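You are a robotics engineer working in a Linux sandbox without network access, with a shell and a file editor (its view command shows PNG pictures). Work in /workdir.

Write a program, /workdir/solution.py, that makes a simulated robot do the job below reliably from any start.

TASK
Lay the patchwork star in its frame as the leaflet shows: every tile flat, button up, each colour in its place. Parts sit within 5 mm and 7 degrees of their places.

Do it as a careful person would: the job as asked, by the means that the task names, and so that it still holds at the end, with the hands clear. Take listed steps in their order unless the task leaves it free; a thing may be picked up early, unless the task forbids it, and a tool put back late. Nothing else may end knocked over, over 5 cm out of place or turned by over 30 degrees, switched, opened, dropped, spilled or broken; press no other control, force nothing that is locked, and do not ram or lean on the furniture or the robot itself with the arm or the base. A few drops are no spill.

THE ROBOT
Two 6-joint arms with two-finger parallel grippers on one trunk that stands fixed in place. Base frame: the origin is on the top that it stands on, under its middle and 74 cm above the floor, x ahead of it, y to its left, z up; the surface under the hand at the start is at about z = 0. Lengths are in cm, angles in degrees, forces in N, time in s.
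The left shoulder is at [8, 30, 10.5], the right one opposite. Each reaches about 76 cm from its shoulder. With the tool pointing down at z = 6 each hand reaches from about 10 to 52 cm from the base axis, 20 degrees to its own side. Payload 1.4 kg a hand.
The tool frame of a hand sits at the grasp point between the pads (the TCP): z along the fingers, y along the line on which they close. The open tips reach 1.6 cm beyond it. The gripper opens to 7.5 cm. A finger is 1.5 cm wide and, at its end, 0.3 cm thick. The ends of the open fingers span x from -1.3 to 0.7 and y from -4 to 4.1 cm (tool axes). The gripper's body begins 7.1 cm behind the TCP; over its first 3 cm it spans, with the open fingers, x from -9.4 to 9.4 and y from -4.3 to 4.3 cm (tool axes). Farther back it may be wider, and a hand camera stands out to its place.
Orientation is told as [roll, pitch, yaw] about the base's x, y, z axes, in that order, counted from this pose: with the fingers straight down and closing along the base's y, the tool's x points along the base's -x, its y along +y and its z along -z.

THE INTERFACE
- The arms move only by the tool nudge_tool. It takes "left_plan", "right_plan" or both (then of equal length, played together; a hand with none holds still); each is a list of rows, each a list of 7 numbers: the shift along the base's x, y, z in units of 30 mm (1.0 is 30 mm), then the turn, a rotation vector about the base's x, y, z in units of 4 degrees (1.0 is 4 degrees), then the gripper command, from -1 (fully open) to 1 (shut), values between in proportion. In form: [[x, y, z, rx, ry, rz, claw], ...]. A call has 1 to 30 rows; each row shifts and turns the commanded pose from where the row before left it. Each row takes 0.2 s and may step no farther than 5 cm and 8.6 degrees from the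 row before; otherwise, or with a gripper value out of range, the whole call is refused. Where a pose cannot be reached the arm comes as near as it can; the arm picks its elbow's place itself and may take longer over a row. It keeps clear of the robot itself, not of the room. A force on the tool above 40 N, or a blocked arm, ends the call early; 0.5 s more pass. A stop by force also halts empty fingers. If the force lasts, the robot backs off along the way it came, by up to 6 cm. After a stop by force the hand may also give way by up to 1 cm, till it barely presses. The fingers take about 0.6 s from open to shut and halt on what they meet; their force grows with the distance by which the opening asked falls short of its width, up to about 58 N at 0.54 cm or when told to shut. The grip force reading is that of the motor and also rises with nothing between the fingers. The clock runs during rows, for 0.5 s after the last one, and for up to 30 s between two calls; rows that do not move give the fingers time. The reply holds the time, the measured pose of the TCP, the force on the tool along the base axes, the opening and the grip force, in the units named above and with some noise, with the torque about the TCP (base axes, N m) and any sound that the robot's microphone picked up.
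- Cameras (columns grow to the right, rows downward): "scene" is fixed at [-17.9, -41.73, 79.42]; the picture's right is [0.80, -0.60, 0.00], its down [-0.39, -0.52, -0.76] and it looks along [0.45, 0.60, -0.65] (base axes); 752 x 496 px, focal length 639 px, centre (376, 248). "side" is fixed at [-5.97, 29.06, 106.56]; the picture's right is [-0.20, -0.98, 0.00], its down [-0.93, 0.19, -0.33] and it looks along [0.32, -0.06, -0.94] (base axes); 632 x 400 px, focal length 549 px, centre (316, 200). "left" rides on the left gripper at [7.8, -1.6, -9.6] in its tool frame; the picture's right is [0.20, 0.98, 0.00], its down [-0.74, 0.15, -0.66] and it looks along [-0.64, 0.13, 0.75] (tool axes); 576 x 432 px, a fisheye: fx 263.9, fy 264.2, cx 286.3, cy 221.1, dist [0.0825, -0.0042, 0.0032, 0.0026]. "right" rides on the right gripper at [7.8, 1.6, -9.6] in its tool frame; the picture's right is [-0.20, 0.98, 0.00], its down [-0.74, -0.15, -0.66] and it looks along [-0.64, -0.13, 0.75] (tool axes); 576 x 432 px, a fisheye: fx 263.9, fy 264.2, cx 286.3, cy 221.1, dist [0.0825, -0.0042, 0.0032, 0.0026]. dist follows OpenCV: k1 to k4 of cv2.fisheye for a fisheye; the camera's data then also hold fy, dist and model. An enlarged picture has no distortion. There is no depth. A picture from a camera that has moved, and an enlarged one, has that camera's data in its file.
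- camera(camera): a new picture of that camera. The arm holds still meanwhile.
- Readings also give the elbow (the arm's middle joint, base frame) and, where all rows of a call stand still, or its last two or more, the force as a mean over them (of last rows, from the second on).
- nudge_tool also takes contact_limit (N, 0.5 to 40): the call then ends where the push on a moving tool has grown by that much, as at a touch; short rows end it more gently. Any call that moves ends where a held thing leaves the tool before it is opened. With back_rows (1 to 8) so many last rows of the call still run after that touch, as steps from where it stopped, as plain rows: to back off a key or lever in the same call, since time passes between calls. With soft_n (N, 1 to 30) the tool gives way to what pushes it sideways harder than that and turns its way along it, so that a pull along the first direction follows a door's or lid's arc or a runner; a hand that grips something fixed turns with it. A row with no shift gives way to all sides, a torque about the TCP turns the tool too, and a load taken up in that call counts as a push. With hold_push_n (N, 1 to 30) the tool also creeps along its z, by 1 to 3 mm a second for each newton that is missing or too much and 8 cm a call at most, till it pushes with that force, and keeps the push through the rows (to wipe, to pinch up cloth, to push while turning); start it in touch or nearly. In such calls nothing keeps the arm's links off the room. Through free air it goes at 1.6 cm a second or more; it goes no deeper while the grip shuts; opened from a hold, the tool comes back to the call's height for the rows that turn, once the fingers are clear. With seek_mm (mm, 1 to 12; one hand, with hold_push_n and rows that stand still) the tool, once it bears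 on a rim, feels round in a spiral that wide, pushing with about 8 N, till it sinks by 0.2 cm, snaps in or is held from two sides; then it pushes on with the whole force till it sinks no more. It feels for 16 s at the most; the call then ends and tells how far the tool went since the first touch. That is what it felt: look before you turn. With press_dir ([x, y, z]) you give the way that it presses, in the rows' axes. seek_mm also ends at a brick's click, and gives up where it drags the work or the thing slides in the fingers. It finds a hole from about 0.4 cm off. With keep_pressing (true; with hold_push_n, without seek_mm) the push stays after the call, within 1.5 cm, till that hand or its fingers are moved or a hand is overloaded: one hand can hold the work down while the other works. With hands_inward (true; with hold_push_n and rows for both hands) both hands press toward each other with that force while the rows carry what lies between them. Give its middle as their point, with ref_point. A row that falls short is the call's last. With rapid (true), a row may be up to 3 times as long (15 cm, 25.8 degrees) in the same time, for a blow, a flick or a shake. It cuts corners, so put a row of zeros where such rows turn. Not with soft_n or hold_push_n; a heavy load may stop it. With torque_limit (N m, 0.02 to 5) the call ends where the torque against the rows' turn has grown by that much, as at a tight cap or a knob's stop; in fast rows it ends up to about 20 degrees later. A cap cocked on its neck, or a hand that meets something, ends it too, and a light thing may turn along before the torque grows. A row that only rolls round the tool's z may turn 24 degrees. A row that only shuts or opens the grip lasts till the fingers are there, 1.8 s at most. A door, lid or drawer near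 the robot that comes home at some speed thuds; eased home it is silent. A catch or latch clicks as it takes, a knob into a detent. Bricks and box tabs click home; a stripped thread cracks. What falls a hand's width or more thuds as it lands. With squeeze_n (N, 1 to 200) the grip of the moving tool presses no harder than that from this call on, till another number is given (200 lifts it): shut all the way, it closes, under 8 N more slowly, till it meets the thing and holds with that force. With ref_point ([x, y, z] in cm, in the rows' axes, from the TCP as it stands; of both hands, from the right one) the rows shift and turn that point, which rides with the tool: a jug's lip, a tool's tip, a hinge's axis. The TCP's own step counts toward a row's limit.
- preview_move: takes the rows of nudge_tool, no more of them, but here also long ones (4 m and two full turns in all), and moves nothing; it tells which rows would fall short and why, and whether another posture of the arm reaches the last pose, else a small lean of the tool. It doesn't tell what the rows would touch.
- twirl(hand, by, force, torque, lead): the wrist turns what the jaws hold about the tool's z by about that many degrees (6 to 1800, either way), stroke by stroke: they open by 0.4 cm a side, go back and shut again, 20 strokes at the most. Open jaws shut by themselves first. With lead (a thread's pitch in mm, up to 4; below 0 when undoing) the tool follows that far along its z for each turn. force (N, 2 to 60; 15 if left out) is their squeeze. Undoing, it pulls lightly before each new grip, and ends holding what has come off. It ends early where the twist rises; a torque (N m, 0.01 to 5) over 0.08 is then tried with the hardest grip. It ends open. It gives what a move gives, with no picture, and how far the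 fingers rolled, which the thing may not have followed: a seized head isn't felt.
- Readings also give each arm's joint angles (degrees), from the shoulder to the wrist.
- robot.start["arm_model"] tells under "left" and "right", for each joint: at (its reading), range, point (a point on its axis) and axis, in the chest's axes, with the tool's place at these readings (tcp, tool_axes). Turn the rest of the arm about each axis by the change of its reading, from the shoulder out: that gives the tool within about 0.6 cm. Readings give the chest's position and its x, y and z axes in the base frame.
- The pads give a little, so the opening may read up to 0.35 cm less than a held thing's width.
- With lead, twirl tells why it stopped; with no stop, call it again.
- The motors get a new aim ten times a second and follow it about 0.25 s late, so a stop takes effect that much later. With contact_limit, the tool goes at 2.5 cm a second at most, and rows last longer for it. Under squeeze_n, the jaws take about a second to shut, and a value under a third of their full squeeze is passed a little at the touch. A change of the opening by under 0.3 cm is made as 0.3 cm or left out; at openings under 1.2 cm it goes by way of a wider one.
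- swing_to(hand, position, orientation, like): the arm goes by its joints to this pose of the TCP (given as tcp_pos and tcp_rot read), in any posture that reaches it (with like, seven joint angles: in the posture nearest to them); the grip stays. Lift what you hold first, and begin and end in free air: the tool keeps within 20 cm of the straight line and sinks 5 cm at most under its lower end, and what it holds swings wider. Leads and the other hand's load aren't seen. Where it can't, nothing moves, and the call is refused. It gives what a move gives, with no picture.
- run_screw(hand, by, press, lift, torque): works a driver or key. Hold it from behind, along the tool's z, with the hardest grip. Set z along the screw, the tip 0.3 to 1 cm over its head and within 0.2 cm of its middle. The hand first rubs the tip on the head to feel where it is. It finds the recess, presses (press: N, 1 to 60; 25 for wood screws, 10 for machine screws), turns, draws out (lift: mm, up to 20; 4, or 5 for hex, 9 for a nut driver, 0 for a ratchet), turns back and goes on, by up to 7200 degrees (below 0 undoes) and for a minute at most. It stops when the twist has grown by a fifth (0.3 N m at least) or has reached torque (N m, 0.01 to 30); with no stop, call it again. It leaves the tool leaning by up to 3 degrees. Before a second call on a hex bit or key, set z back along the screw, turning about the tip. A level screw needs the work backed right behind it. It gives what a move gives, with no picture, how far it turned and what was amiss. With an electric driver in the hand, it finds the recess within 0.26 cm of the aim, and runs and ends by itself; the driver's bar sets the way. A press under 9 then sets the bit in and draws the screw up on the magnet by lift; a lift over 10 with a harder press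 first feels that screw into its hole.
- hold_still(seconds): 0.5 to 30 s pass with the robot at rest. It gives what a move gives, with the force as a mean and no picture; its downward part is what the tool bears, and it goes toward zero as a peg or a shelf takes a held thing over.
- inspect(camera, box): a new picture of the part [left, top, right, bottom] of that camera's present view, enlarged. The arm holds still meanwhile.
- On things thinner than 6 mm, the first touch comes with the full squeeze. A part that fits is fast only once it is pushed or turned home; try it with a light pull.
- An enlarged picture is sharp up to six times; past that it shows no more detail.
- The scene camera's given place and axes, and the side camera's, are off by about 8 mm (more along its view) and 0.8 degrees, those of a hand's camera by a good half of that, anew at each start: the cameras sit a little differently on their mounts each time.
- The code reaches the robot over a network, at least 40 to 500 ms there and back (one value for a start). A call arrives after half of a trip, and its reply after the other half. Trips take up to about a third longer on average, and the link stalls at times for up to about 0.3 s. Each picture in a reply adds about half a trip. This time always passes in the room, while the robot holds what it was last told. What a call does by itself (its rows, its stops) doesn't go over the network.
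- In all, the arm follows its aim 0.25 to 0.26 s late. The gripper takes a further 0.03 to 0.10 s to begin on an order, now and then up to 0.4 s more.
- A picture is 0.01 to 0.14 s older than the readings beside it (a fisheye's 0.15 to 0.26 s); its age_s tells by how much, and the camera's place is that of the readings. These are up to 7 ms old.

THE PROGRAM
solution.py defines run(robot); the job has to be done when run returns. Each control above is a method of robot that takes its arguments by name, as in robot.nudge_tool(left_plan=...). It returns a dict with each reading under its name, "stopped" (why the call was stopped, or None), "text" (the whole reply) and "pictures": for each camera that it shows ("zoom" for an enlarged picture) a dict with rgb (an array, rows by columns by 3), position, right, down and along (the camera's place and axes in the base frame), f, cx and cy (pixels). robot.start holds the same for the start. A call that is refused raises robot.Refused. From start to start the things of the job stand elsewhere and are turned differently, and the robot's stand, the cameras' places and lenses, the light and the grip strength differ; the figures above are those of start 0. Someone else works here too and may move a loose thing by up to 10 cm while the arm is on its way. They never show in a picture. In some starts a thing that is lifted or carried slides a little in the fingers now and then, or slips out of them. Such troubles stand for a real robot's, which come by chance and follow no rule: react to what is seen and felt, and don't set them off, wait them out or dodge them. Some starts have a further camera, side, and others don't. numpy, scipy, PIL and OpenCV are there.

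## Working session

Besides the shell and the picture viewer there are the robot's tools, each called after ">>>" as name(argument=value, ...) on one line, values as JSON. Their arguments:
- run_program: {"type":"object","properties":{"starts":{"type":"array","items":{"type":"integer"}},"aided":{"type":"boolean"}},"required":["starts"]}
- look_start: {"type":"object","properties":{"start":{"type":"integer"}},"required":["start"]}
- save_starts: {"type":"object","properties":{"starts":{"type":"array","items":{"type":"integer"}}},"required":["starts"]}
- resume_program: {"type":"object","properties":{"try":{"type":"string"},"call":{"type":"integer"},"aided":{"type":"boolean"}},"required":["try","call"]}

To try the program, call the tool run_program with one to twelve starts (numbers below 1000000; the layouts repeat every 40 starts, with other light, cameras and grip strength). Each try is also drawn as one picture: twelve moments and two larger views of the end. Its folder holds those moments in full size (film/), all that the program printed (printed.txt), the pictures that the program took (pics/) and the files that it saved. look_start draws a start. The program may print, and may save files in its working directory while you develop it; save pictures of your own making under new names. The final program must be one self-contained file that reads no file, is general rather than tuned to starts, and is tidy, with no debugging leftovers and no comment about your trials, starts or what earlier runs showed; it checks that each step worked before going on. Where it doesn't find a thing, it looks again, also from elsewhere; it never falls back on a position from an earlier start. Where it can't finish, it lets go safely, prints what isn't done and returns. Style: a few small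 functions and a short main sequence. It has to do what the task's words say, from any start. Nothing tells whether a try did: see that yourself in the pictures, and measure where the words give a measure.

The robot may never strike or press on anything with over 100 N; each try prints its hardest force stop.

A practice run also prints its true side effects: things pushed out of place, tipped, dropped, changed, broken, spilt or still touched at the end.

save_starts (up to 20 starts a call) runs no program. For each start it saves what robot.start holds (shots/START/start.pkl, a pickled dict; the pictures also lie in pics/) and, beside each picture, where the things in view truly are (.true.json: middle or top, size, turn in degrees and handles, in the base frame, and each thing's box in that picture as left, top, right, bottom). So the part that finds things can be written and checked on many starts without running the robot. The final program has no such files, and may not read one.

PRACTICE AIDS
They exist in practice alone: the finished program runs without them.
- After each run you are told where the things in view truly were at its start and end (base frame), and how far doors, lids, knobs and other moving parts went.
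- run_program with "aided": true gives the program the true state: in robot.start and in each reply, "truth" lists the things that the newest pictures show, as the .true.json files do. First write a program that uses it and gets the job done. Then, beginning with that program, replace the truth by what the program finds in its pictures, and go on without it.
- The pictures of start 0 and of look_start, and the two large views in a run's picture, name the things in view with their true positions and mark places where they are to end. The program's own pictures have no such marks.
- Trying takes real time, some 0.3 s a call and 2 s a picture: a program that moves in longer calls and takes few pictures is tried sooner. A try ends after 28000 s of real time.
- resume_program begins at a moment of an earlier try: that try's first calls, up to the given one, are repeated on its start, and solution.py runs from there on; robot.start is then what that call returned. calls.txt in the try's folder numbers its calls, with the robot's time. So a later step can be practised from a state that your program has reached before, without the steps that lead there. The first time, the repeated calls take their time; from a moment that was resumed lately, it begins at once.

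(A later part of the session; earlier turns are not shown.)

```bash
cd /workdir; cat src/b_vis.py src/c_hand.py
```

```text
# ---------------------------------------------------------------- seeing

EDGE_BIAS, LYING = 0.5, (1, 1, 0.6, 2.5, 2.5, 8)


class Picture:
    """A hand camera's picture, with its pose and a mask of what shows the table."""

    def __init__(self, data):
        self.rgb = data['rgb'].astype(np.float32)
        self.focal = np.array([data['f'], data.get('fy', data['f'])])
        self.centre = np.array([data['cx'], data['cy']])
        self.fisheye = data['dist'] if data.get('model') == 'fisheye' else None
        axes = Rotation.from_matrix(np.transpose([data['right'], data['down'], data['along']]))
        self.pose = from_vector(np.r_[data['position'], axes.as_rotvec(degrees=True)])
        v, u = np.indices(self.rgb.shape[:2])
        radius = np.hypot(u - self.centre[0], v - self.centre[1])
        self.clear = np.uint8(radius < (np.inf if self.fisheye is None else 1.15 * self.focal[0]))
        self.neighbours = []

    def project(self, points):
        P = moved(inv(self.pose), points)
        if self.fisheye is None:
            return P[..., :2] / np.maximum(P[..., 2:], 0.5) * self.focal + self.centre
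        r = np.hypot(P[..., 0], P[..., 1]) + 1e-9
        t = np.minimum(np.arctan2(r, P[..., 2]), 1.4)
        bent = t * np.polyval([*self.fisheye[::-1], 1], t * t)
        return P[..., :2] * (bent / r)[..., None] * self.focal + self.centre

    def cover(self, mask, pose, corners):
        """Blanks out what a convex body with these corners hides."""
        points = moved(pose, (corners[:, None] + corners).reshape(-1, 3) / 2)
        cv2.fillConvexPoly(mask, cv2.convexHull(np.int32(np.round(self.project(points)))), 0)


def ground(half, grain, z):
    steps = np.arange(-half, half, 1 / grain)
    return np.stack(np.meshgrid(steps, steps, [z], indexing='ij'), -1)[:, :, 0]


def sample(image, uv):
    uv = uv.astype(np.float32)
    return cv2.remap(image, uv[..., 0], uv[..., 1], cv2.INTER_LINEAR)


def prism(points, low, high):
    return np.vstack([at_height(points, low), at_height(points, high)])


def along(a, b, tint, margin=0.25):
    """Points on the edge from a to b, each with the edge's direction and the tint that is high on its left."""
    steps = np.linspace(margin, norm(b - a) - margin, int(4 * norm(b - a)))[:, None]
    return np.c_[a + steps * unit(b - a), np.tile([*unit(b - a), *tint], (len(steps), 1))]


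def outline(pic, kind, pose, neighbours):
    """The sharp edges of a thing in this picture. Where a tile shows its side, that is the seam."""
    eye, edges = (inv(pose) @ pic.pose)[:3, 3], []
    if kind == 'frame':
        outer, inner = square(OUTER), square(INNER)[::-1]
        return ([along(*at_height(side, RIM), TINT[kind]) for side, d in zip(sides(outer), outside(outer, eye)) if d < 0.5]
                + [along(*at_height(side, FLOOR if d > 0 else RIM), TINT[kind])
                   for side, d in zip(sides(inner), outside(inner, eye))])
    for (a, b), d in zip(sides(SHAPE[kind]), outside(SHAPE[kind], eye)):
        before = [*((a + b) / 2 + 0.4 * unit(b - a)[::-1] * [1, -1]), 0.55]
        bare = (SEAM * d * pic.focal[0] / norm(eye - before) ** 2 > 4
                and not any(fills(k, moved(inv(M) @ pose, before)) for k, M in neighbours))
        edges.append(along(*at_height([a, b], SEAM if bare else THICK), (SEAM_TINT if bare else TINT)[kind]))
    return edges


def fills(kind, point):
    """Whether a point, in a thing's own axes, lies within it."""
    if kind == 'frame':
        return point[2] < RIM + 0.2 and abs(point[:2]).max() > INNER
    return point[2] < THICK and outside(SHAPE[kind], point).max() < 0


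def free_of(pic, tiles):
    """Masks of what these tiles leave in sight, and of what their buttons alone do."""
    beside, over = pic.clear.copy(), pic.clear.copy()
    for kind, pose in tiles:
        pic.cover(beside, pose, prism(SHAPE[kind] * 1.06, 0, THICK))
        pic.cover(over, pose, prism(circle(BUTTON_RADIUS), THICK, BUTTON_TOP))
    return beside & over, over


def find_edges(pic, masks, backing, points, ways, tints, reach):
    """Searches across each edge point for the sharpest fall of its tint."""
    uv = pic.project(points)
    tangent = (pic.project(points + 0.01 * ways) - uv) * 100
    normal = unit(tangent)[:, ::-1] * [-1, 1]
    scale = pic.focal[0] / norm(points - pic.pose[:3, 3], axis=1)
    span = np.maximum(reach * scale, 3)
    steps = np.linspace(-1.5, 1.5, 31)
    line = uv[:, None] + (span[:, None] * steps)[..., None] * normal[:, None]
    tint = sum(sample(pic.rgb, line + s * tangent[:, None]) for s in (-0.16, -0.08, 0, 0.08, 0.16)) / 5
    fall = -gaussian_filter1d((tint * tints[:, None]).sum(2), 1.5, axis=1, order=1)
    free = np.where(backing[:, None], sample(masks[0], line), sample(masks[1], line)) > 0
    best = 4 + (fall * free * np.exp(-0.5 * steps ** 2))[:, 4:-4].argmax(1)
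    a, b, c = (fall[np.arange(len(uv)), best + k] for k in (-1, 0, 1))
    offset = steps[best] + 0.1 * np.clip(0.5 * (c - a) / np.maximum(2 * b - a - c, 1e-6), -1, 1)
    return Record(uv=uv + (offset * span)[:, None] * normal, normal=normal, scale=scale, shown=free[:, 11:20].all(1),
                  found=(b > 1.5) & (b >= a) & (b >= c))


def fit(pic, kind, pose, slack, reach, riders=(), edges=None):
    """Fits a thing's pose, and the places of the tiles that ride on it, to the edges in a picture.

    slack tells how far the pose may be off along and about its axes, reach how far to search (cm).
    Gives the pose, the riders' poses and, for each thing, the share of each edge that shows and that fits.
    """
    kinds = [kind] + [k for k, _ in riders]
    places = [np.eye(4)] + [M for _, M in riders]
    things = [(k, pose @ M) for k, M in zip(kinds, places)]
    edges = [edges] if edges else [outline(pic, *thing, things if riders else pic.neighbours) for thing in things]
    marks = [np.vstack(e) for e in edges]
    owner = np.repeat(np.arange(len(kinds)), [len(m) for m in marks])
    tints = np.vstack(marks)[:, 6:]
    slack = np.r_[slack, EDGE_BIAS, [0.12, 0.12, 2] * len(riders)]
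    x = np.zeros(len(slack))

    def placed(x):
        return [M @ flat(a, b, 0, c) for M, (a, b, c) in zip(places, np.r_[0, 0, 0, x[7:]].reshape(-1, 3))]

    def points(x, ahead=0):
        local = [moved(M, m[:, :3] + ahead * m[:, 3:6]) for M, m in zip(placed(x), marks)]
        return moved(pose @ from_vector(x[:6]), np.vstack(local))

    for reach in np.geomspace(reach, 0.1, 5):
        masks = free_of(pic, [(k, pose @ from_vector(x[:6]) @ M) for k, M in zip(kinds, placed(x)) if k in SHAPE])
        seen = find_edges(pic, masks, (owner == 0) & bool(riders), points(x), points(x, 1) - points(x), tints, reach)

        def misses(x):
            pixels = ((pic.project(points(x)) - seen.uv) * seen.normal).sum(1) + x[6]
            return pixels / np.hypot(0.04 * seen.scale, 0.9)

        miss, J = misses(x), np.zeros((len(owner), len(x)))
        for k in range(min(len(x), 10)):
            columns = [k] if k < 7 else np.arange(k, len(x), 3)
            nudged = x + 0.01 * np.isin(np.arange(len(x)), columns)
            J[np.arange(len(owner)), k if k < 7 else k + 3 * np.maximum(owner - 1, 0)] += (misses(nudged) - miss) * 100
        for width in reach * np.array([20, 10, 7, 5, 5]):
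            weight = seen.shown * seen.found / (1 + (miss / width) ** 2)
            step = -np.linalg.solve(J.T * weight @ J + np.diag(slack ** -2.), J.T * weight @ miss + x / slack ** 2)
            x, miss = x + step, miss + J @ step
    good = seen.shown & seen.found & (abs(miss) < 1.3)
    cuts = np.cumsum([len(e) for thing in edges for e in thing])[:-1]
    shares = np.array([[s.mean(), g.mean()] for s, g in zip(np.split(seen.shown, cuts), np.split(good, cuts))])
    shares = np.split(shares, np.cumsum([len(thing) for thing in edges])[:-1])
    DEBUG.update(bias=x[6], seen=seen, good=good, miss=miss, owner=owner, uv=pic.project(points(x)), cuts=cuts)  # DEV
    return Record(pose=pose @ from_vector(x[:6]), riders=placed(x)[1:], shares=shares)


def likeness(kind, rgb):
    """How much each pixel has the kind's colour."""
    r, g, b = np.moveaxis(np.log(rgb + 12), -1, 0)
    if kind == 'yellow':
        return np.clip(np.minimum(r, g) - b, 0, 0.5) + 0.5 * g
    if kind == 'white':
        return np.minimum(np.minimum(r, g), b)
    if kind == 'red':
        return np.clip(r - g - np.maximum(g - b, 0), 0, 0.7)
    if kind == 'blue':
        return np.clip(b - np.maximum(r, g), 0, 0.4)
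    if kind == 'pink':
        return r + 0.5 * np.clip(r - g, -0.2, 0.3) - np.maximum(g - b, 0)
    return np.clip(np.minimum(r - g, 2 * (g - b) + 0.05), 0, 0.3)


def template(kind, yaw, grain):
    """Masks of the kind's shape, and of the shape with its surroundings, from above."""
    half = int(grain * (16.5 if kind == 'frame' else norm(SHAPE[kind], axis=1).max() + 1))
    size = (2 * half + 1,) * 2
    shape = np.zeros(np.multiply(size, 4), np.uint8)
    for corners, ink in [(square(OUTER), 255), (square(INNER), 0)] if kind == 'frame' else [(SHAPE[kind], 255)]:
        corners = (corners @ turn('z', yaw)[:2, :2].T)[:, ::-1]
        cv2.fillConvexPoly(shape, np.int32((corners * grain + half + 0.5) * 64 - 8), ink, shift=4)
    wide = cv2.dilate(shape, cv2.getStructuringElement(cv2.MORPH_ELLIPSE, (2 * int(grain * 3.6) + 1,) * 2))
    return [np.float32(cv2.resize(m, size, interpolation=cv2.INTER_AREA)) / 255 for m in (shape, wide)]


def candidates(pic, kind, plane, spread):
    """Rough poses, best first, at which a thing on this plane and near its origin matches the picture."""
    grain, top, least, size = (1.5, RIM, 0.3, 16) if kind == 'frame' else (3, THICK, 0.5, 7)
    grid = ground(spread + size, grain, top)
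    uv, eye = pic.project(moved(plane, grid)), (inv(plane) @ pic.pose)[:3, 3] - [0, 0, top]
    shown = sample(pic.clear, uv) * (norm(grid[..., :2] - eye[:2], axis=-1) < 2.5 * eye[2])
    value = likeness(kind, sample(cv2.GaussianBlur(pic.rgb, (0, 0), 0.07 * pic.focal[0] / max(eye[2], 8)), uv))
    value -= value.mean()
    sums = np.float32(np.dstack([shown, shown * value, shown * value ** 2]))
    best, yaws = np.zeros(shown.shape), np.zeros(shown.shape)
    for yaw in range(0, SYMMETRY[kind], 5 if kind in ('frame', 'pink') else 10):
        shape, wide = template(kind, yaw, grain)
        inside, total, _ = cv2.split(cv2.filter2D(sums, -1, shape, borderType=cv2.BORDER_CONSTANT))
        n, first, second = cv2.split(cv2.filter2D(sums, -1, wide, borderType=cv2.BORDER_CONSTANT) + 1e-3)
        spreads = (inside - inside ** 2 / n) * (second - first ** 2 / n + 0.03 ** 2 * n)
        score = (total - inside * first / n) / np.sqrt(np.maximum(spreads, 1e-6))
        score *= (n > least * wide.sum()) & (inside > least * shape.sum())
        yaws[score > best] = yaw
        best = np.maximum(best, score)
    best *= norm(grid[..., :2], axis=-1) < spread
    peaks = np.argwhere((best == cv2.dilate(best, np.ones((9, 9)))) & (best > (0.35 if kind == 'frame' else 0.5)))
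    peaks = sorted(peaks, key=lambda p: -best[tuple(p)])[:12]
    return [plane @ flat(*grid[i, j, :2], 0, yaws[i, j] - SYMMETRY[kind] * (yaws[i, j] > SYMMETRY[kind] / 2))
            for i, j in peaks]


def tile_quality(shares, edges=3):
    """How well a tile's worst edge fits, from 0 to 1; nothing if too little of the tile shows."""
    shown, good = shares.T
    doubt = 0.35 * (1.3 - shown)
    return (shown.sum() > 0.4 * edges and (good > 0.15).sum() >= edges) * ((good + doubt) / (shown + doubt)).min()


def frame_quality(shares):
    """The same for the frame with the tiles in it, taken as a whole."""
    shown, good = shares[0].sum(0) + sum(0.15 * tile.sum(0) for tile in shares[1:])
    return (good > 1.3 and (shares[0][:, 1] > 0.15).sum() >= 2) * good / (shown + 0.05)


def has_colour(pic, kind, pose):
    """Whether the fabric of the tile at this pose is of the kind's colour."""
    points = np.vstack([np.linspace(a, b, 12) for a, b in sides(at_height(SHAPE[kind] * 0.8, THICK))])
    uv = pic.project(moved(pose, points))[None]
    colours = sample(pic.rgb, uv)[sample(pic.clear, uv) > 0]
    if not len(colours):
        return False
    r, g, b = np.median(np.log(colours + 12), axis=0)
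    return dict(yellow=g - b > (0.12 if g < 5.5 else 0.02) and r - g < 0.3, white=abs(r - g) < 0.2 and abs(g - b) < 0.25,
                red=r - g > 0.4, blue=b - r > 0.25, pink=-0.1 < r - g < 0.7 and g - b < 0.2)[kind]


def tile_at(pic, kind, guess, slack=LYING, reach=0.6):
    """The tile that fits the picture near a guess, or None."""
    found = fit(pic, kind, guess, slack, reach)
    if pic.fisheye is None:
        found = fit(pic, kind, found.pose, slack, 0.2)
    score = tile_quality(found.shares[0], 2 if pic.fisheye is None else 3)
    DEV_fit(pic, kind, guess, found, score)  # DEV
    if score > 0.5 and (pic.fisheye is None or has_colour(pic, kind, found.pose)):
        return Record(kind=kind, pose=found.pose, score=score * found.shares[0][:, 0].mean())


def tiles_near(pic, kind, plane, spread, slack=LYING):
    """The tiles of a kind that lie around the plane's origin, best first."""
    tiles = []
    found = [tile_at(pic, kind, guess, slack) for guess in candidates(pic, kind, plane, spread)]
    for tile in sorted(filter(None, found), key=lambda t: -t.score):
        if not any(overlap(tile, other) for other in tiles):
            tiles.append(tile)
    return tiles


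def overlap(a, b):
    return apart(a.pose, b.pose) < (5.3 if 'pink' in (a.kind, b.kind) else 2.8)


def in_view(pic, points):
    """How well the picture would show a tile at each of these points, from 0 to 1."""
    shown = sample(cv2.erode(pic.clear, np.ones((31, 31)), borderValue=0), pic.project(points)[None])[0]
    return shown * np.exp(-(norm(points[:, :2] - pic.pose[:2, 3], axis=1) / 26) ** 4)


def bare_spots(pic, plane, radius):
    """The points round a plane's origin about which the picture shows a plain surface as far as the radius."""
    grid = moved(plane, ground(22, 3, 0))
    uv = pic.project(grid)
    steps = cv2.morphologyEx(np.log(sample(cv2.GaussianBlur(pic.rgb, (0, 0), 1.5), uv) + 12), cv2.MORPH_GRADIENT, None)
    plain = np.pad(np.uint8(steps.max(2) < 0.2) & sample(pic.clear, uv), 1)
    return grid[cv2.distanceTransform(plain, cv2.DIST_L2, 5)[1:-1, 1:-1] > 3 * radius]


def finger_edges(opening):
    """The fingers' silhouette in the tool's frame, as the hand camera sees it."""
    rim = np.array([[-3.24, 0.1, -1.49], [-2.03, 0.03, -0.07], [-0.54, 0, 1.55], [0.41, 0, 1.56], [0.62, 0.2, 1.63],
                    [0.58, 0.74, -1.16], [0.59, 1.52, -3.04]]) + [0, opening / 2, 0]
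    edges = []
    for line in (rim[::-1], rim * [1, -1, 1]):
        edges += [along(a, b, TINT['finger'], 0.1) for a, b in zip(line, line[1:])]
    return edges


def cover_hand(pic, tool, opening):
    """Masks the fingers and the gripper's body."""
    rings = [(1.72, -0.7, 0.7, 0.32), (-1.1, -3.0, 0.7, 0.85), (-4.6, -5.5, 0.7, 2.5), (-7.1, -6.0, 0.7, 2.5)]
    for side, (low, high) in product((1, -1), zip(rings, rings[1:])):
        pic.cover(pic.clear, tool, np.array([(x, side * (opening / 2 + y), z) for z, back, front, wide in (low, high)
                                             for x in (back, front) for y in (-0.08, wide)]))
    if pic.fisheye is not None:
        pic.clear[int(pic.centre[1] + 0.4 * pic.focal[1]):] = 0
```

```bash
cd /workdir; cat src/d_arm.py
```

```text
# ---------------------------------------------------------------- the arms

DOWN = np.diag([-1., 1, -1, 1])
UPPER_ARM, FOREARM, LINK, SHOULDER = 26.4, 25.22, 7.4, 2.0
WRIST = shift(-4.4, 0, -16.62)
LOWEST, HIGHEST = np.array([-148, -80, 10, -160, -85, -118]), np.array([148, 110, 161, 11.7, 85, 118])
FRICTION = np.array([[-0.45, -1.55, -1.1, -1.1, -0.95, -0.8], [0.5, 1.1, 0.9, 1.1, 0.95, 0.75]])
NEAR_ENOUGH = np.array([0.05, 0.06, 0.07, 0.1, 0.12, 0.2])
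WIDE, NARROW, CLEAR_HEIGHT = 7.5, 3.3, 8.0


class Trouble(Exception):
    """A step did not work out as it should."""


class Arm:
    """One arm with its gripper and camera. Its joints trail their command, which therefore leads them."""

    def __init__(self, robot, side):
        self.robot, self.side, self.sign = robot, side, 1 if side == 'left' else -1
        self.base, self.tilt = shift(6, 30 * self.sign, 10.5), np.eye(4)
        self.read(robot.start)
        self.command, self.claw, self.lead = self.joints, -1, FRICTION.copy()
        self.mounts, self.mount, self.held, self.parked = [], None, None, False
        self.view = self.develop(robot.start['pictures'][side])

    def read(self, reply):
        roll, pitch, yaw = reply[self.side + '_tcp_rot']
        reading = flat(*reply[self.side + '_tcp_pos'], yaw) @ turn('y', pitch) @ turn('x', roll) @ DOWN
        self.tool = self.swivel(reading, self.tilt)
        self.opening, self.joints = reply[self.side + '_gripper_width'], self.inverse(self.tool)
        self.posture = reply[self.side + '_joint angles']

    def facing(self, pose):
        """Level axes at a pose, with x pointing away from the arm's base."""
        x, y = pose[:2, 3] - self.base[:2, 3]
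        return flat(*pose[:3, 3], np.degrees(np.arctan2(y, x)))

    def swivel(self, tool, rotation):
        pivot = self.facing(tool)
        return pivot @ rotation @ inv(pivot) @ tool

    def level(self, pose):
        """Learns from a thing that lies flat how the hand truly leans; gives the thing's corrected pose."""
        x, y, _ = np.degrees((inv(self.facing(self.tool)) @ pose)[:3, 2])
        before, self.tilt = self.tool, from_vector(to_vector(self.tilt) + [0, 0, 0, y, -x, 0])
        self.tool = self.forward(self.joints)
        return self.tool @ inv(before) @ pose

    def reading(self, q):
        """The tool's pose as the robot reckons it."""
        return (self.base @ turn('z', q[0]) @ shift(SHOULDER) @ turn('y', q[1]) @ shift(z=UPPER_ARM) @ turn('y', q[2])
                @ shift(z=FOREARM) @ turn('y', q[3] - 90) @ shift(z=-LINK) @ turn('x', q[4]) @ turn('z', q[5])
                @ DOWN @ inv(WRIST))

    def forward(self, q):
        return self.swivel(self.reading(q), self.tilt)

    def inverse(self, tool):
        wrist = inv(self.base) @ self.swivel(tool, self.tilt.T) @ WRIST @ DOWN
        heading = np.arctan2(wrist[1, 3], wrist[0, 3])
        W = turn('z', -np.degrees(heading)) @ wrist
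        lean = np.arctan2(-W[0, 2], W[2, 2])
        r, z = W[0, 3] - SHOULDER - LINK * np.sin(lean), W[2, 3] + LINK * np.cos(lean)
        elbow = np.arccos(np.clip((r * r + z * z - UPPER_ARM ** 2 - FOREARM ** 2) / (2 * UPPER_ARM * FOREARM), -1, 1))
        rise = np.arctan2(z, r) + np.arctan2(FOREARM * np.sin(elbow), UPPER_ARM + FOREARM * np.cos(elbow))
        return np.degrees([heading, np.pi / 2 - rise, elbow, rise - elbow - lean, -np.arcsin(W[1, 2]),
                           np.arctan2(W[1, 0], W[1, 1])])

    def solve(self, tool):
        """Joint angles for a pose; where the arm can't stretch or bend so far, the tool leans outward."""
        for lean in np.arange(0, 60, 0.5):
            q = self.inverse(self.swivel(tool, turn('y', -lean)))
            if q[3] < HIGHEST[3] - 1.5 and q[2] > LOWEST[2] + 2:
                break
        return np.clip(q, LOWEST + 2, HIGHEST - 1.5)

    def reaches(self, tool):
        return mismatch(self.forward(self.solve(tool)), tool) < 0.2

    def strain(self, tool):
        """How awkward a pose is; infinite where the arm would have no room left to correct it."""
        q = self.inverse(tool)
        room = np.minimum(q - LOWEST, HIGHEST - q) - [5, 5, 2, 3.5, 5, 7]
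        if room.min() < 0:
            return np.inf
        corners = moved(inv(self.base) @ tool, [(7.8, -1.6 * self.sign, -9.6), (0, 7, -8), (0, -7, -8)])
        other_base = shift(y=-60 * self.sign) @ self.base
        gaps = np.r_[(norm(corners[:, :2], axis=1) - [9.5, 7.5, 7.5]).min(), (apart(tool, other_base) - 20) / 2]
        return ((q[5] / 110) ** 2 + (max(apart(tool, self.base) - 30, 0) / 25) ** 2 + np.exp(-room[2:4] / 2).sum()
                + 2 * np.logaddexp(0, -gaps).sum())

    def rows(self, path):
        poses = [self.reading(q) for q in path]
        return np.array([[*(b[:3, 3] - a[:3, 3]) / 3, *to_vector(b @ inv(a))[3:] / 4, self.claw]
                         for a, b in zip(poses, poses[1:])])

    def is_clear(self, path):
        """Whether the robot can go through these joint angles without meeting itself."""
        rows = self.rows([self.command, *path]).tolist()
        return self.robot.preview_move(**{self.side + '_plan': rows})['text'].startswith('every')

    def send(self, aims, pace=1.0, rest=2, **options):
        """Plays a line through these joint angles, more slowly at its end and near the arm's base."""
        rows = []
        for i, aim in enumerate(aims, 1):
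            wary = i == len(aims) or min(apart(self.reading(q), self.base) for q in (self.command, aim)) < 18
            for n in range(1, 200):
                steps = self.rows(np.linspace(self.command, aim, n + 1))
                if (norm(steps[:, :3], axis=1).max() < min(pace, 0.4 if wary else 1)
                        and norm(steps[:, 3:6], axis=1).max() < 2):
                    break
            rows, self.command = rows + steps.tolist(), aim
        rows += [[0.] * 6 + [float(self.claw)]] * rest
        for i in range(0, len(rows), 30):
            reply = self.robot.nudge_tool(**{self.side + '_plan': rows[i:i + 30]}, **options)
            self.read(reply)
            DEV_move(self, reply)  # DEV
            behind = i + 30 >= len(rows) and abs(self.command - self.joints).max() > 7
            if reply['stopped'] or behind or 'out of reach' in reply['text']:
                self.recover()
                raise Trouble(f"the {self.side} arm was held up ({reply['stopped']})")

    def recover(self):
        """After a stop the command is unknown: lifts the hand and sets the command anew."""
        self.read(self.robot.nudge_tool(**{self.side + '_plan': [[0, 0, 0.5, 0, 0, 0, float(self.claw)]] * 3}))
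        roll, pitch, yaw = Rotation.from_matrix((self.reading(self.joints) @ DOWN)[:3, :3]).as_euler('xyz', degrees=True)
        self.command = self.joints
        with suppress(self.robot.Refused):
            self.read(self.robot.swing_to(hand=self.side, position=self.tool[:3, 3].tolist(),
                                          orientation=[roll, pitch, yaw], like=self.posture))

    def load(self, q):
        """How much more friction each joint has in this posture: the shoulder's grows with the reach."""
        reach = UPPER_ARM * np.sin(np.radians(q[1])) + FOREARM * np.sin(np.radians(q[1] + q[2]))
        return np.array([1, 0.1 + max(reach, 15) / 34, 1, 1, 1, 1])

    def drive(self, path, pace=1.0, learn=False):
        """Moves through these joint angles, each joint led by what its friction takes."""
        aims, start = [], self.joints
        for end in path:
            way = np.sign(end - start) * (abs(end - start) > NEAR_ENOUGH)
            lead = np.where(way > 0, self.lead[1], np.where(way < 0, self.lead[0], self.lead.mean(0)))
            aims, start = aims + [start + 0.8 * lead * self.load(start), end + lead * self.load(end)], end
        self.parked = False
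        self.send(np.clip(aims, LOWEST + 0.2, HIGHEST - 0.2), pace)
        if learn:
            self.lead += 0.35 * ((self.command - self.joints) / self.load(start) - self.lead) * [way < 0, way > 0]
            self.lead = np.clip(self.lead, FRICTION - 0.8, FRICTION + 0.8)

    def go(self, tool, within=0.1, tries=4, pace=0.5, learn=True):
        """Goes straight to a nearby pose, and corrects till the readings agree."""
        q = self.solve(tool)
        for _ in range(tries):
            if mismatch(self.tool, self.forward(q)) < within:
                break
            self.drive([q], pace, learn)
        DEV_go(self, tool)  # DEV

    def route(self, tool, *further):
        """A clear way up, round the arm's own base and down to a pose in the air; None if there is none."""
        level = max(self.tool[2, 3], tool[2, 3], CLEAR_HEIGHT)
        for farthest in (70, 22):
            out, back = (self.solve(self.roomy(M, level, farthest)) for M in (self.tool, tool))
            arc = [self.forward(q) for q in np.linspace(out, back, 2 + int(abs(back - out)[:3].max() / 15))]
            path = [self.joints]
            for M in [shift(z=level - M[2, 3]) @ M for M in [self.tool, *arc, tool]] + [tool]:
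                if mismatch(M, self.forward(path[-1])) > 0.4 and abs(self.solve(M) - path[-1]).max() > 0.8:
                    path.append(self.solve(M))
            path = path[1:] or [self.solve(tool)]
            if self.is_clear(path + [self.solve(M) for M in further]):
                return path

    def roomy(self, tool, level, farthest):
        """The nearest pose at this level that is far enough out for the hand to turn."""
        reach = apart(tool, self.base)
        outward = unit(tool[:2, 3] - self.base[:2, 3]) * (np.clip(reach, 19, farthest) - reach)
        return shift(*outward, level - tool[2, 3]) @ tool

    def travel(self, tool):
        path = self.route(tool)
        if not path:
            raise Trouble(f'the {self.side} arm finds no clear way')
        self.drive(path)

    def park(self):
        if not self.parked:
            self.travel(self.base @ turn('z', 25 * self.sign) @ shift(22, 0, 5) @ turn('y', -10) @ DOWN)
            self.parked = True

    def ease(self):
        """Takes the lead out of the command, so that the arm presses on nothing."""
        self.send([self.joints + self.lead.mean(0) * self.load(self.joints)], rest=1)

    def grip(self, opening):
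        self.claw = 1 - 2 * opening / WIDE
        self.send([], rest=4 if opening else 7, squeeze_n=30)

    def develop(self, data):
        """A picture, placed by where it shows the open fingers and with the hand masked."""
        pic = Picture(data)
        if pic.fisheye is not None and self.opening > WIDE - 0.3 or self.mount is None:
            fingers = Picture(data)
            fingers.pose = inv(self.reading(self.joints)) @ pic.pose
            fingers.rgb = 60 * np.log(np.clip(pic.rgb, 20, 140))
            found = fit(fingers, 'finger', np.eye(4), [0.5] * 3 + [0.4] * 3, 1.2, edges=finger_edges(self.opening))
            self.mounts.append(to_vector(inv(found.pose) @ fingers.pose))
            self.mount = from_vector(np.median(self.mounts, axis=0))
            grey = np.median(pic.rgb[375:400, 240:330], axis=(0, 1))
            self.balance = grey.mean() / grey
        pic.arm, pic.pose, pic.rgb = self, self.tool @ self.mount, np.float32(pic.rgb * self.balance)
        cover_hand(pic, self.tool, self.opening)
        DEV_pic(self, data, pic)  # DEV
        return pic

    def look(self):
        self.view = self.develop(self.robot.camera(camera=self.side)['pictures'][self.side])
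        return self.view

    def zoom(self, kind, pose, neighbours, margin=22):
        """An enlarged picture of the tile at this pose."""
        uv = self.view.project(moved(self.view.pose @ inv(self.tool @ self.mount) @ pose, at_height(SHAPE[kind], THICK)))
        half = min(np.ptp(uv, axis=0).max() / 2 + margin, 210)
        u, v = np.clip((uv.min(0) + uv.max(0)) / 2, half, np.array(self.view.clear.shape[::-1]) - half)
        box = [int(u - half), int(v - half), int(u + half), int(v + half)]
        pic = self.develop(self.robot.inspect(camera=self.side, box=box)['pictures']['zoom'])
        pic.neighbours = neighbours
        return pic


def mismatch(A, B):
    """The distance between two poses, with their turn counted at a tile's rim."""
    v = to_vector(inv(A) @ B)
    return np.hypot(norm(v[:3]), 0.06 * norm(v[3:]))
```

```bash
cd /workdir; cat src/e_task.py
```

```text
# ---------------------------------------------------------------- the table

FARTHEST = 51.5
ROUGH, FINE, ASKEW = (1, 1, 0.8, 3, 3, 4), (0.3, 0.3, 0.15, 0.6, 0.6, 1), (1, 1, 1, 12, 12, 12)


def shortfall(slot, pose):
    """How far a tile, at this pose in the frame, could still be pushed home."""
    return -(inv(SLOTS[slot]) @ pose)[:2, 3] @ unit(ROUTE[slot[0]][-1][:2, 3]) * (slot[0] != 'pink')


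def in_place(slot, pose):
    error = inv(SLOTS[slot]) @ pose
    return norm(error[:2, 3]) < 0.42 and abs(yaw_of(error)) < 5


class Table:
    """What is known of the frame, of the tiles laid in it and of the loose ones."""

    def __init__(self, robot):
        self.arms = [Arm(robot, 'left'), Arm(robot, 'right')]
        self.frame, self.laid, self.loose, self.mirages, self.sources = None, {}, [], [], {}
        self.busy, self.sought, self.shunned, self.relayed, self.jammed = self.arms[0], set(), [], False, False
        self.spots = np.array([(x, y, 0.) for x, y in product(range(-8, 52, 4), range(-76, 80, 4))
                               if 8 < min(apart(arm.base, shift(x, y)) for arm in self.arms) < 56 and np.hypot(x, y) > 8])
        self.unseen = np.ones(len(self.spots))

    def use(self, arm):
        for other in self.arms:
            if other is not arm:
                other.park()
        self.busy = arm
        return arm

    def nearest_arm(self, pose):
        return min(self.arms, key=lambda arm: apart(arm.base, pose))

    def open_slots(self, kind):
        return [slot for slot in SLOTS if slot[0] == kind and slot not in self.laid]

    def known(self, kind):
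        """The loose tiles of a kind: the surest ones, as many as are still to be laid."""
        tiles = sorted((tile for tile in self.loose if tile.kind == kind), key=lambda tile: -tile.score)
        return tiles[:len(self.open_slots(kind))]

    def quilt(self):
        """The frame and the laid tiles, each with its pose."""
        return [('frame', self.frame)] + [(slot[0], self.frame @ pose) for slot, pose in self.laid.items()]

    def look_over(self, spot, roll=0, arm=None):
        """A picture from high above a spot; None if the arm can't get there."""
        arm = self.use(arm or self.nearest_arm(spot))
        reach = apart(arm.base, spot)
        tool = arm.facing(shift(*spot[:2, 3], 15)) @ flat(np.clip(reach, 18, 38) - reach, 0, 0, roll) @ DOWN
        path = arm.route(tool)
        if path:
            arm.claw = -1
            arm.drive(path)
            return arm.look()

    def see_frame(self, pic, slack=ROUGH):
        """Finds the frame and the laid tiles in a picture; gives how much of each of these tiles shows, and fits."""
        riders = [(slot[0], pose) for slot, pose in self.laid.items()]

        def guesses():
            if self.frame is not None:
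                yield self.frame
            yield from candidates(pic, 'frame', flat(*pic.pose[:2, 3], 0, 0) if self.frame is None else self.frame, 22)

        for guess in guesses():
            found = fit(pic, 'frame', guess, slack, min(1.2, 2 * slack[0]), riders)
            found = fit(pic, 'frame', found.pose, slack, 0.3, riders)
            DEV_fit(pic, 'frame', guess, found, frame_quality(found.shares))  # DEV
            if frame_quality(found.shares) > 0.6:
                self.frame = pic.arm.level(found.pose)
                pic.pose = self.frame @ inv(found.pose) @ pic.pose
                DEV_log('frame', pic.arm.side, to_vector(self.frame), frame_quality(found.shares), 'tilt', to_vector(pic.arm.tilt)[3:5])  # DEV
                for slot, pose, shares in zip(list(self.laid), found.riders, found.shares[1:]):
                    if tile_quality(shares) > 0.6:
                        self.laid[slot] = pose
                return {slot: shares.mean(0) for slot, shares in zip(self.laid, found.shares[1:])}
            slack = ROUGH
        raise Trouble('the frame is not to be seen')

    def review(self, pic, play=0.25):
        """Counts those tiles as loose again that the picture does not show in their places."""
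        for slot, (shown, good) in self.see_frame(pic).items():
            pose = self.laid[slot]
            if shown > 0.6 and (good < 0.35 * shown or shortfall(slot, pose) > play or not in_place(slot, pose)):
                DEV_log('STRUCK', slot, shown, good, to_vector(inv(SLOTS[slot]) @ pose))  # DEV
                self.loose.append(Record(kind=slot[0], pose=self.frame @ self.laid.pop(slot), score=1))
        DEV_log('laid', *[f'{k[0]}{i}:{shortfall((k, i), M):.2f}' for (k, i), M in self.laid.items()])  # DEV

    def find_frame(self, play=0.25):
        """Looks for the frame from above, first where it was last seen, and reviews what lies in it."""
        views = [] if self.frame is None else [(self.frame, 0), (self.frame, 30)]
        for view in views + [(shift(x, y), 0) for x, y in product((32, 22, 40), (8, -8, 24, -24, 40, -40))]:
            pic = self.look_over(*view)
            if pic:
                with suppress(Trouble):
                    self.review(pic, play)
                    return self.note_tiles(pic)
        raise Trouble('the frame is not to be found')

    def survey(self):
        """Shows the frame to both hands, so that each learns how it leans."""
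        self.find_frame()
        for arm in sorted(self.arms, key=lambda arm: -apart(arm.base, self.frame)):
            pic = self.look_over(self.frame, arm=arm)
            if pic:
                with suppress(Trouble):
                    self.see_frame(pic)
                    self.note_tiles(pic)

    def note_tiles(self, pic, slack=LYING):
        """Brings the list of loose tiles up to date with a picture."""
        below = flat(*(pic.pose[:2, 3] + 10 * pic.pose[:2, 2]), 0.4, 0)
        pic.neighbours = self.quilt()[1:]
        self.unseen *= 1 - 0.9 * in_view(pic, self.spots)
        self.loose = [tile for tile in self.loose if tile.score == 1 or in_view(pic, tile.pose[None, :3, 3])[0] < 0.7
                      or tile_at(pic, tile.kind, tile.pose)]
        for kind in filter(self.open_slots, NOMINAL):
            for tile in tiles_near(pic, kind, below, 24, slack):
                rivals = [other for other in self.loose + self.mirages if overlap(tile, other)]
                if (tile.pose[0, 3] < FARTHEST and all(other.score < tile.score for other in rivals)
                        and not any(apart(pose, tile.pose) < 1.5 for k, pose in self.quilt() if k == kind)):
                    self.loose = [other for other in self.loose if not overlap(tile, other)] + [tile]

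    def search(self, kind):
        """Looks over the table, from the frame outward: at first for all tiles of a kind, then for any."""
        around = norm(self.spots[:, None] - self.spots, axis=2) < 13
        thorough, self.sought = 8 * (kind not in self.sought), self.sought | {kind}
        for i in range(24):
            if len(self.known(kind)) >= (len(self.open_slots(kind)) if i < thorough else 1):
                return
            best = np.argmax(around @ (self.unseen * np.exp(-norm(self.spots - self.frame[:3, 3], axis=1) / 15)))
            pic = self.look_over(shift(*self.spots[best]), 0 if i < 6 else (-30, 30)[i % 2])
            self.unseen[around[best]] *= 0.5
            if pic:
                self.note_tiles(pic, LYING if i < 10 else ASKEW)
            DEV_log('search', self.spots[best, :2], [len(self.known(k)) for k in NOMINAL])  # DEV
        if not self.known(kind):
            self.unseen[:] = 1
            raise Trouble(f'no {kind} tile is to be found')

    def bare_spot(self, arms, radius):
        """A free place on the table that both of these arms reach with ease."""
        def unease(points):
            reach = np.array([norm(points - arm.base[:3, 3], axis=1) for arm in arms])
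            barred = (abs(moved(inv(self.frame), points)[:, :2]).max(1) < OUTER + radius) | (reach.min(0) < 22)
            return reach.max(0) + 100 * (barred | (norm(points, axis=1) < 9 + radius) | (points[:, 0] < 8))

        spots = self.spots
        for _ in range(4):
            spot = shift(*spots[unease(spots).argmin()])
            pic = self.look_over(spot)
            bare = bare_spots(pic, spot, radius) if pic else []
            if len(bare) and unease(bare).min() < 48:
                return shift(*bare[unease(bare).argmin()])
            spots = spots[norm(spots - spot[:3, 3], axis=1) > 14]


# ---------------------------------------------------------------- planning

HOVER = shift(z=4.6)
LEANS, YAWS = np.array(list(product((0, 8, 16, 24, -15, -30), range(0, 360, 15)))).T
GRIPS = [flat(0, 0, 1.8 + 0.012 * max(lean, 0), yaw) @ turn('y', -lean) @ DOWN @ shift(0.3, 0, -0.95)
         for lean, yaw in zip(LEANS, YAWS)]
GRIP_COSTS, DETOUR = np.where(LEANS > 0, LEANS ** 2 / 100, -LEANS / 12), 2.5


def strains(arms, poses):
    """For each arm and grip, how awkward it is to hold a tile at all of these poses."""
    return np.array([[max(arm.strain(pose @ grip) for pose in poses) if apart(arm.base, poses[0]) < 62 else np.inf
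                      for grip in GRIPS] for arm in arms])


def slot_strains(table, slot):
    """The same for laying a tile. Fingers that lean inward would touch the buttons beside it."""
    route = [table.frame @ SLOTS[slot] @ step for step in ROUTE[slot[0]]]
    return strains(table.arms, [shift(z=1) @ route[0], route[-1]]) + np.where(LEANS < 0, np.inf, 0)


def turns_of(kind, pose):
    """The poses in which a tile looks the same."""
    return [pose @ turn('z', angle) for angle in range(0, 360, SYMMETRY[kind])]


def pick_costs(arms, kind, pose):
    return np.array([strains(arms, [shift(z=0.3) @ M]) + GRIP_COSTS for M in turns_of(kind, pose)])


def choose(table, tile, costs, most=50, margin=1.2):
    """The cheapest way of taking a tile that keeps the robot clear of itself; None if there is none."""
    tried = []
    for index in np.argsort(costs, axis=None)[:(costs < most).sum()]:
        way, side, grip = np.unravel_index(index, costs.shape)
        arm, start = table.arms[side], turns_of(tile.kind, tile.pose)[way]
        tool = start @ GRIPS[grip]
        if len(tried) < 40 and not any(arm is other and mismatch(tool, M) < near for other, M, near in tried + table.shunned):
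            tried.append((arm, tool, 0.01))
            around = [shift(*point) @ tool for point in prism(circle(margin, 4), 4.6, 0)]
            if table.use(arm).route(HOVER @ tool, *around):
                DEV_log('plan', arm.side, costs.flat[index], 'tried', len(tried), 'lean', LEANS[grip], to_vector(start)[[0, 1, 2, 5]], arm.inverse(tool)[3:])  # DEV
                return Record(tile=tile, arm=arm, start=start, grip=GRIPS[grip], index=(side, grip), slot=None)


def relay(table, tile, picks, slot, ends):
    """A move that puts a tile on a bare spot from which it can be laid with ease; None if there is none."""
    arms = [table.nearest_arm(pose) for pose in (tile.pose, table.frame @ SLOTS[slot])]
    spot = table.bare_spot(arms, norm(SHAPE[tile.kind], axis=1).max() + 1.2)
    if spot is not None:
        stops = [spot @ turn('z', yaw) for yaw in range(0, 360, 30)]
        costs = np.array([strains(table.arms, [stop]) for stop in stops])
        costs += (costs + GRIP_COSTS + ends).min(axis=(1, 2), keepdims=True)
        move = choose(table, tile, picks + costs.min(0)) or choose(table, tile, picks + costs.min(0), margin=0.3)
        if move:
            move.stop = stops[costs[:, move.index[0], move.index[1]].argmin()]
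        return move


def plan(table, kind):
    """Shares the open slots of a kind among its loose tiles, and gives the move to be made next."""
    tiles, slots = table.known(kind), table.open_slots(kind)
    for tile, slot in product(tiles, slots):
        there = [mismatch(pose, table.frame @ SLOTS[slot]) < 1.2 for pose in turns_of(kind, tile.pose)]
        if any(there):
            costs = pick_costs(table.arms, kind, tile.pose) + slot_strains(table, slot)
            move = choose(table, tile, np.where(np.reshape(there, (-1, 1, 1)), costs, np.inf))
            if move:
                move.slot = slot
                return move
    picks = [pick_costs(table.arms, kind, tile.pose) for tile in tiles]
    ends = [slot_strains(table, slot) for slot in slots]
    least = np.add.outer([min(pick.min(), 50) for pick in picks], [min((end + GRIP_COSTS).min(), 50) for end in ends])
    excess = np.minimum([[(pick + end).min() for end in ends] for pick in picks] - least, DETOUR + 1)
    i, j = min(zip(*linear_sum_assignment(excess)),
               key=lambda pair: (apart(tiles[pair[0]].pose, table.frame) > 13, excess[pair]))
    move = choose(table, tiles[i], picks[i] + ends[j], 50 if table.relayed else least[i, j] + DETOUR)
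    if not move:
        move = relay(table, tiles[i], picks[i], slots[j], ends[j])
        if move:
            return move
        move = choose(table, tiles[i], picks[i] + ends[j], margin=0.3)
    if not move:
        table.loose, table.shunned = [other for other in table.loose if other is not tiles[i]], []
        raise Trouble(f'a {kind} tile is out of reach')
    move.slot = slots[j]
    return move


# ---------------------------------------------------------------- handling tiles

def holds_button(arm):
    return 0.8 < arm.opening < 1.9


def check_hold(arm):
    if not holds_button(arm):
        raise Trouble(f'the {arm.held.kind} tile is not held by its button')


def hover(table, move):
    """Brings the open hand over a loose tile, and gives the tile as it is seen from there."""
    arm, kind = move.arm, move.tile.kind
    arm.claw = -1
    arm.travel(HOVER @ move.start @ move.grip)
    table.loose = [tile for tile in table.loose if tile is not move.tile]
    pic = arm.zoom(kind, move.start, table.quilt()[1:], 44)
    for slack in (LYING, ASKEW):
        tiles = tiles_near(pic, kind, move.start, 3.2, slack) + [tile_at(pic, kind, move.start, slack, 0.8)]
        for tile in filter(None, tiles):
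            if not any(apart(pose, tile.pose) < 2.5 for _, pose in pic.neighbours):
                DEV_log('hover', to_vector(tile.pose), tile.score, 'off', apart(tile.pose, move.start), slack is ASKEW)  # DEV
                return tile
    if move.tile.score < 0.7:
        table.mirages.append(Record(kind=kind, pose=move.start, score=move.tile.score + 0.05))
    raise Trouble(f'the {kind} tile is no longer where it lay')


def take(table, move):
    """Grips a tile by its button."""
    arm, tile = move.arm, hover(table, move)
    tool = tile.pose @ move.grip
    if not (mismatch(tile.pose, move.start) < 4 and arm.reaches(tool) and arm.is_clear([arm.solve(tool)])):
        table.loose.append(tile)
        raise Trouble(f'the {tile.kind} tile needs another grip')
    table.shunned.append((arm, tool, 1.5))
    arm.claw = 1 - 2 * NARROW / WIDE
    if mismatch(tile.pose @ HOVER @ move.grip, arm.tool) > 0.6:
        arm.go(tile.pose @ shift(z=2.5) @ move.grip, tries=1)
    arm.go(tile.pose @ shift(z=0.4) @ move.grip, 0.3, tries=2)
    tile = tile_at(arm.zoom(tile.kind, tile.pose, table.quilt()[1:]), tile.kind, tile.pose, (0.3, 0.3, 0.15, 1, 1, 2))
    if tile is None:
        raise Trouble(f'the {move.tile.kind} tile is not under the fingers')
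    DEV_log('pregrasp', to_vector(tile.pose), tile.score, 'bias', DEBUG['bias'])  # DEV
    arm.go(tile.pose @ move.grip, 0.12, tries=3)
    if mismatch(arm.tool, tile.pose @ move.grip) > 0.5:
        raise Trouble(f'the fingers do not get to the {tile.kind} tile')
    if apart(tile.pose, table.frame) > 13 and tile.pose[2, 2] > 0.99 or tile.kind not in table.sources:
        table.sources[tile.kind] = tile.pose
    arm.held = Record(kind=tile.kind, pose=inv(arm.tool) @ tile.pose)
    arm.grip(0)
    check_hold(arm)
    table.shunned.pop()


def carry(arm, pose):
    """Lifts the held tile and takes it to a pose in the air."""
    if arm.tool[2, 3] < CLEAR_HEIGHT - 2:
        arm.go(HOVER @ arm.tool, tries=1)
        check_hold(arm)
    arm.travel(pose @ inv(arm.held.pose))
    check_hold(arm)


def see_held(table, arm):
    """Finds how the tile sits in the fingers."""
    check_hold(arm)
    kind, guess, slid = arm.held.kind, arm.tool @ arm.held.pose, (0.5, 0.5, 0.5, 8, 8, 15)
    pic = arm.zoom(kind, guess, table.quilt()[1:])
    tile = (tile_at(pic, kind, guess, (0.2, 0.2, 0.2, 2, 2, 3), 0.4) or tile_at(pic, kind, guess, slid, 1)
            or next(iter(tiles_near(pic, kind, guess, 1.5, slid)), None))
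    if tile is None:
        raise Trouble(f'the {kind} tile is not to be seen in the hand')
    DEV_log('held', to_vector(DOWN @ inv(arm.tool) @ tile.pose), tile.score)  # DEV
    arm.held.pose = inv(arm.tool) @ tile.pose


def sight(table, arm, slack):
    """Finds the frame beside the held tile; looks closer at the tile if it seems to have slid."""
    check_hold(arm)
    pic = arm.look()
    pic.neighbours = table.quilt()[1:]
    shown, good = fit(pic, arm.held.kind, arm.tool @ arm.held.pose, [0.005] * 6, 0.2).shares[0].sum(0)
    DEV_log('still', good / shown)  # DEV
    if good < 0.6 * shown:
        see_held(table, arm)
    pic.clear = free_of(pic, [(arm.held.kind, arm.tool @ arm.held.pose)])[0]
    table.see_frame(pic, slack)


def let_go(arm):
    arm.ease()
    arm.grip(2.8)
    arm.held = None
    arm.go(HOVER @ arm.tool, tries=1)


def tool_for(table, arm, slot, step, lift=0.):
    """The tool's pose that puts the held tile at a step of its way into a slot."""
    return table.frame @ shift(z=lift) @ SLOTS[slot] @ step @ inv(arm.held.pose)


def enter(table, arm, slot, entry, route):
    """Lowers the held tile into the frame and slides it up to its slot; False if the frame has shifted."""
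    above, low = 4 - entry[2, 3], 0.7 if slot[0] == 'pink' else 1.4
    carry(arm, tool_for(table, arm, slot, entry, above) @ arm.held.pose)
    see_held(table, arm)
    sight(table, arm, ROUGH)
    if mismatch(arm.tool, arm.forward(arm.solve(tool_for(table, arm, slot, entry, above)))) > 2.5:
        return False
    arm.go(tool_for(table, arm, slot, entry, above - 1), 1.05, tries=2)
    arm.go(tool_for(table, arm, slot, entry, low), 0.2, tries=2)
    sight(table, arm, FINE)
    arm.go(tool_for(table, arm, slot, entry, low), 0.15, tries=3)
    for step in (entry, *route):
        arm.go(tool_for(table, arm, slot, step), 0.15, tries=2, pace=0.25, learn=False)
    return True


def seat(table, arm, slot, home):
    """Pushes the held tile home and lets go of it, provided that it then lies flat in its place."""
    for push in (0, 0.4, 0.8):
        arm.go(tool_for(table, arm, slot, shift(*push * home[:2, 3]) @ home), 0.08, tries=1, pace=0.2, learn=False)
        see_held(table, arm)
        sight(table, arm, FINE)
        pose = inv(table.frame) @ arm.tool @ arm.held.pose
        lies_flat = moved(pose, at_height(SHAPE[slot[0]], 0))[:, 2].max() < FLOOR + 0.52
        DEV_log('seat', slot, to_vector(inv(SLOTS[slot]) @ pose), shortfall(slot, pose), lies_flat)  # DEV
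        if shortfall(slot, pose) < 0.08 or not lies_flat:
            break
    if lies_flat and in_place(slot, pose):
        let_go(arm)
        table.laid[slot] = flat(*pose[:2, 3], FLOOR, yaw_of(pose))
    return slot in table.laid


def lay(table, arm, slot):
    """Sets the held tile into its slot. The pink one tries each of its corners first in turn."""
    kind = slot[0]
    if mismatch(arm.tool @ arm.held.pose, table.frame @ SLOTS[slot]) < 1.5:
        sight(table, arm, ROUGH)
        if seat(table, arm, slot, ROUTE[kind][-1]):
            return
    for attempt in range(4):
        corner = turn('z', 90 * attempt * (kind == 'pink'))
        entry, *route, home = [corner @ step @ inv(corner) for step in ROUTE[kind]]
        if enter(table, arm, slot, entry, route) and seat(table, arm, slot, home):
            return
    table.jammed = True
    raise Trouble(f'the {kind} tile does not go into its place')


def put_down(table, arm, pose):
    """Lowers the held tile at a free place till it rests, and lets go."""
    carry(arm, HOVER @ pose)
    for height in (2, *np.arange(1.2, -1.5, -0.4)):
        tool = shift(z=height) @ pose @ inv(arm.held.pose)
        arm.go(tool, tries=2 if height == 2 else 1, learn=height == 2)
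        if height < 2 and arm.tool[2, 3] > tool[2, 3] + 0.3:
            break
    table.loose.append(Record(kind=arm.held.kind, pose=arm.tool @ arm.held.pose, score=0.9))
    let_go(arm)


def clear_hands(table):
    """Puts back what is still held, and lifts the open hands."""
    for arm in table.arms:
        if arm.held and holds_button(arm):
            put_down(table, arm, table.sources[arm.held.kind])
        elif arm.held or arm.tool[2, 3] < 6:
            let_go(arm)


# ---------------------------------------------------------------- the job

def lay_next(table):
    """Takes the next tile in the leaflet's order to its slot, or to a handier place on the way there."""
    kind = next(filter(table.open_slots, NOMINAL))
    table.search(kind)
    move = plan(table, kind)
    take(table, move)
    table.relayed = move.slot is None
    if table.relayed:
        put_down(table, move.arm, move.stop)
    else:
        lay(table, move.arm, move.slot)
        table.review(move.arm.look())
    if len(table.laid) == len(SLOTS):
        table.find_frame()


def regroup(table):
    """After a mishap, frees the hands and looks afresh at the place where it happened."""
    place = table.busy.tool
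    clear_hands(table)
    table.unseen[norm(table.spots[:, :2] - place[:2, 3], axis=1) < 15] = 1
    if apart(place, table.frame) < 20:
        table.find_frame(0.08 if table.jammed else 0.25)
    table.jammed, pic = False, table.look_over(place)
    if pic:
        table.note_tiles(pic)
        table.note_tiles(pic, ASKEW)


def lay_star(table):
    """Goes on till all tiles lie in their places, or till many moves in a row have brought nothing."""
    trouble, most, idle = None, 0, 0
    while trouble or len(table.laid) < len(SLOTS):
        most, idle = (len(table.laid), 0) if len(table.laid) > most else (most, idle + 1)
        if idle > 24:
            raise trouble or Trouble('the tiles do not stay in their places')
        try:
            trouble = regroup(table) if trouble else lay_next(table)
        except Trouble as mishap:
            DEV_log('TROUBLE', mishap)  # DEV
            trouble = mishap


def run(robot):
    table = Table(robot)
    try:
        table.survey()
        lay_star(table)
        print('The star is laid.')
    except Trouble as trouble:
        print(f'Not done: {trouble}. Still to be laid:', [slot[0] for slot in SLOTS if slot not in table.laid])
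    for step in (lambda: clear_hands(table), *(arm.park for arm in table.arms)):
        with suppress(Trouble):
            step()
```

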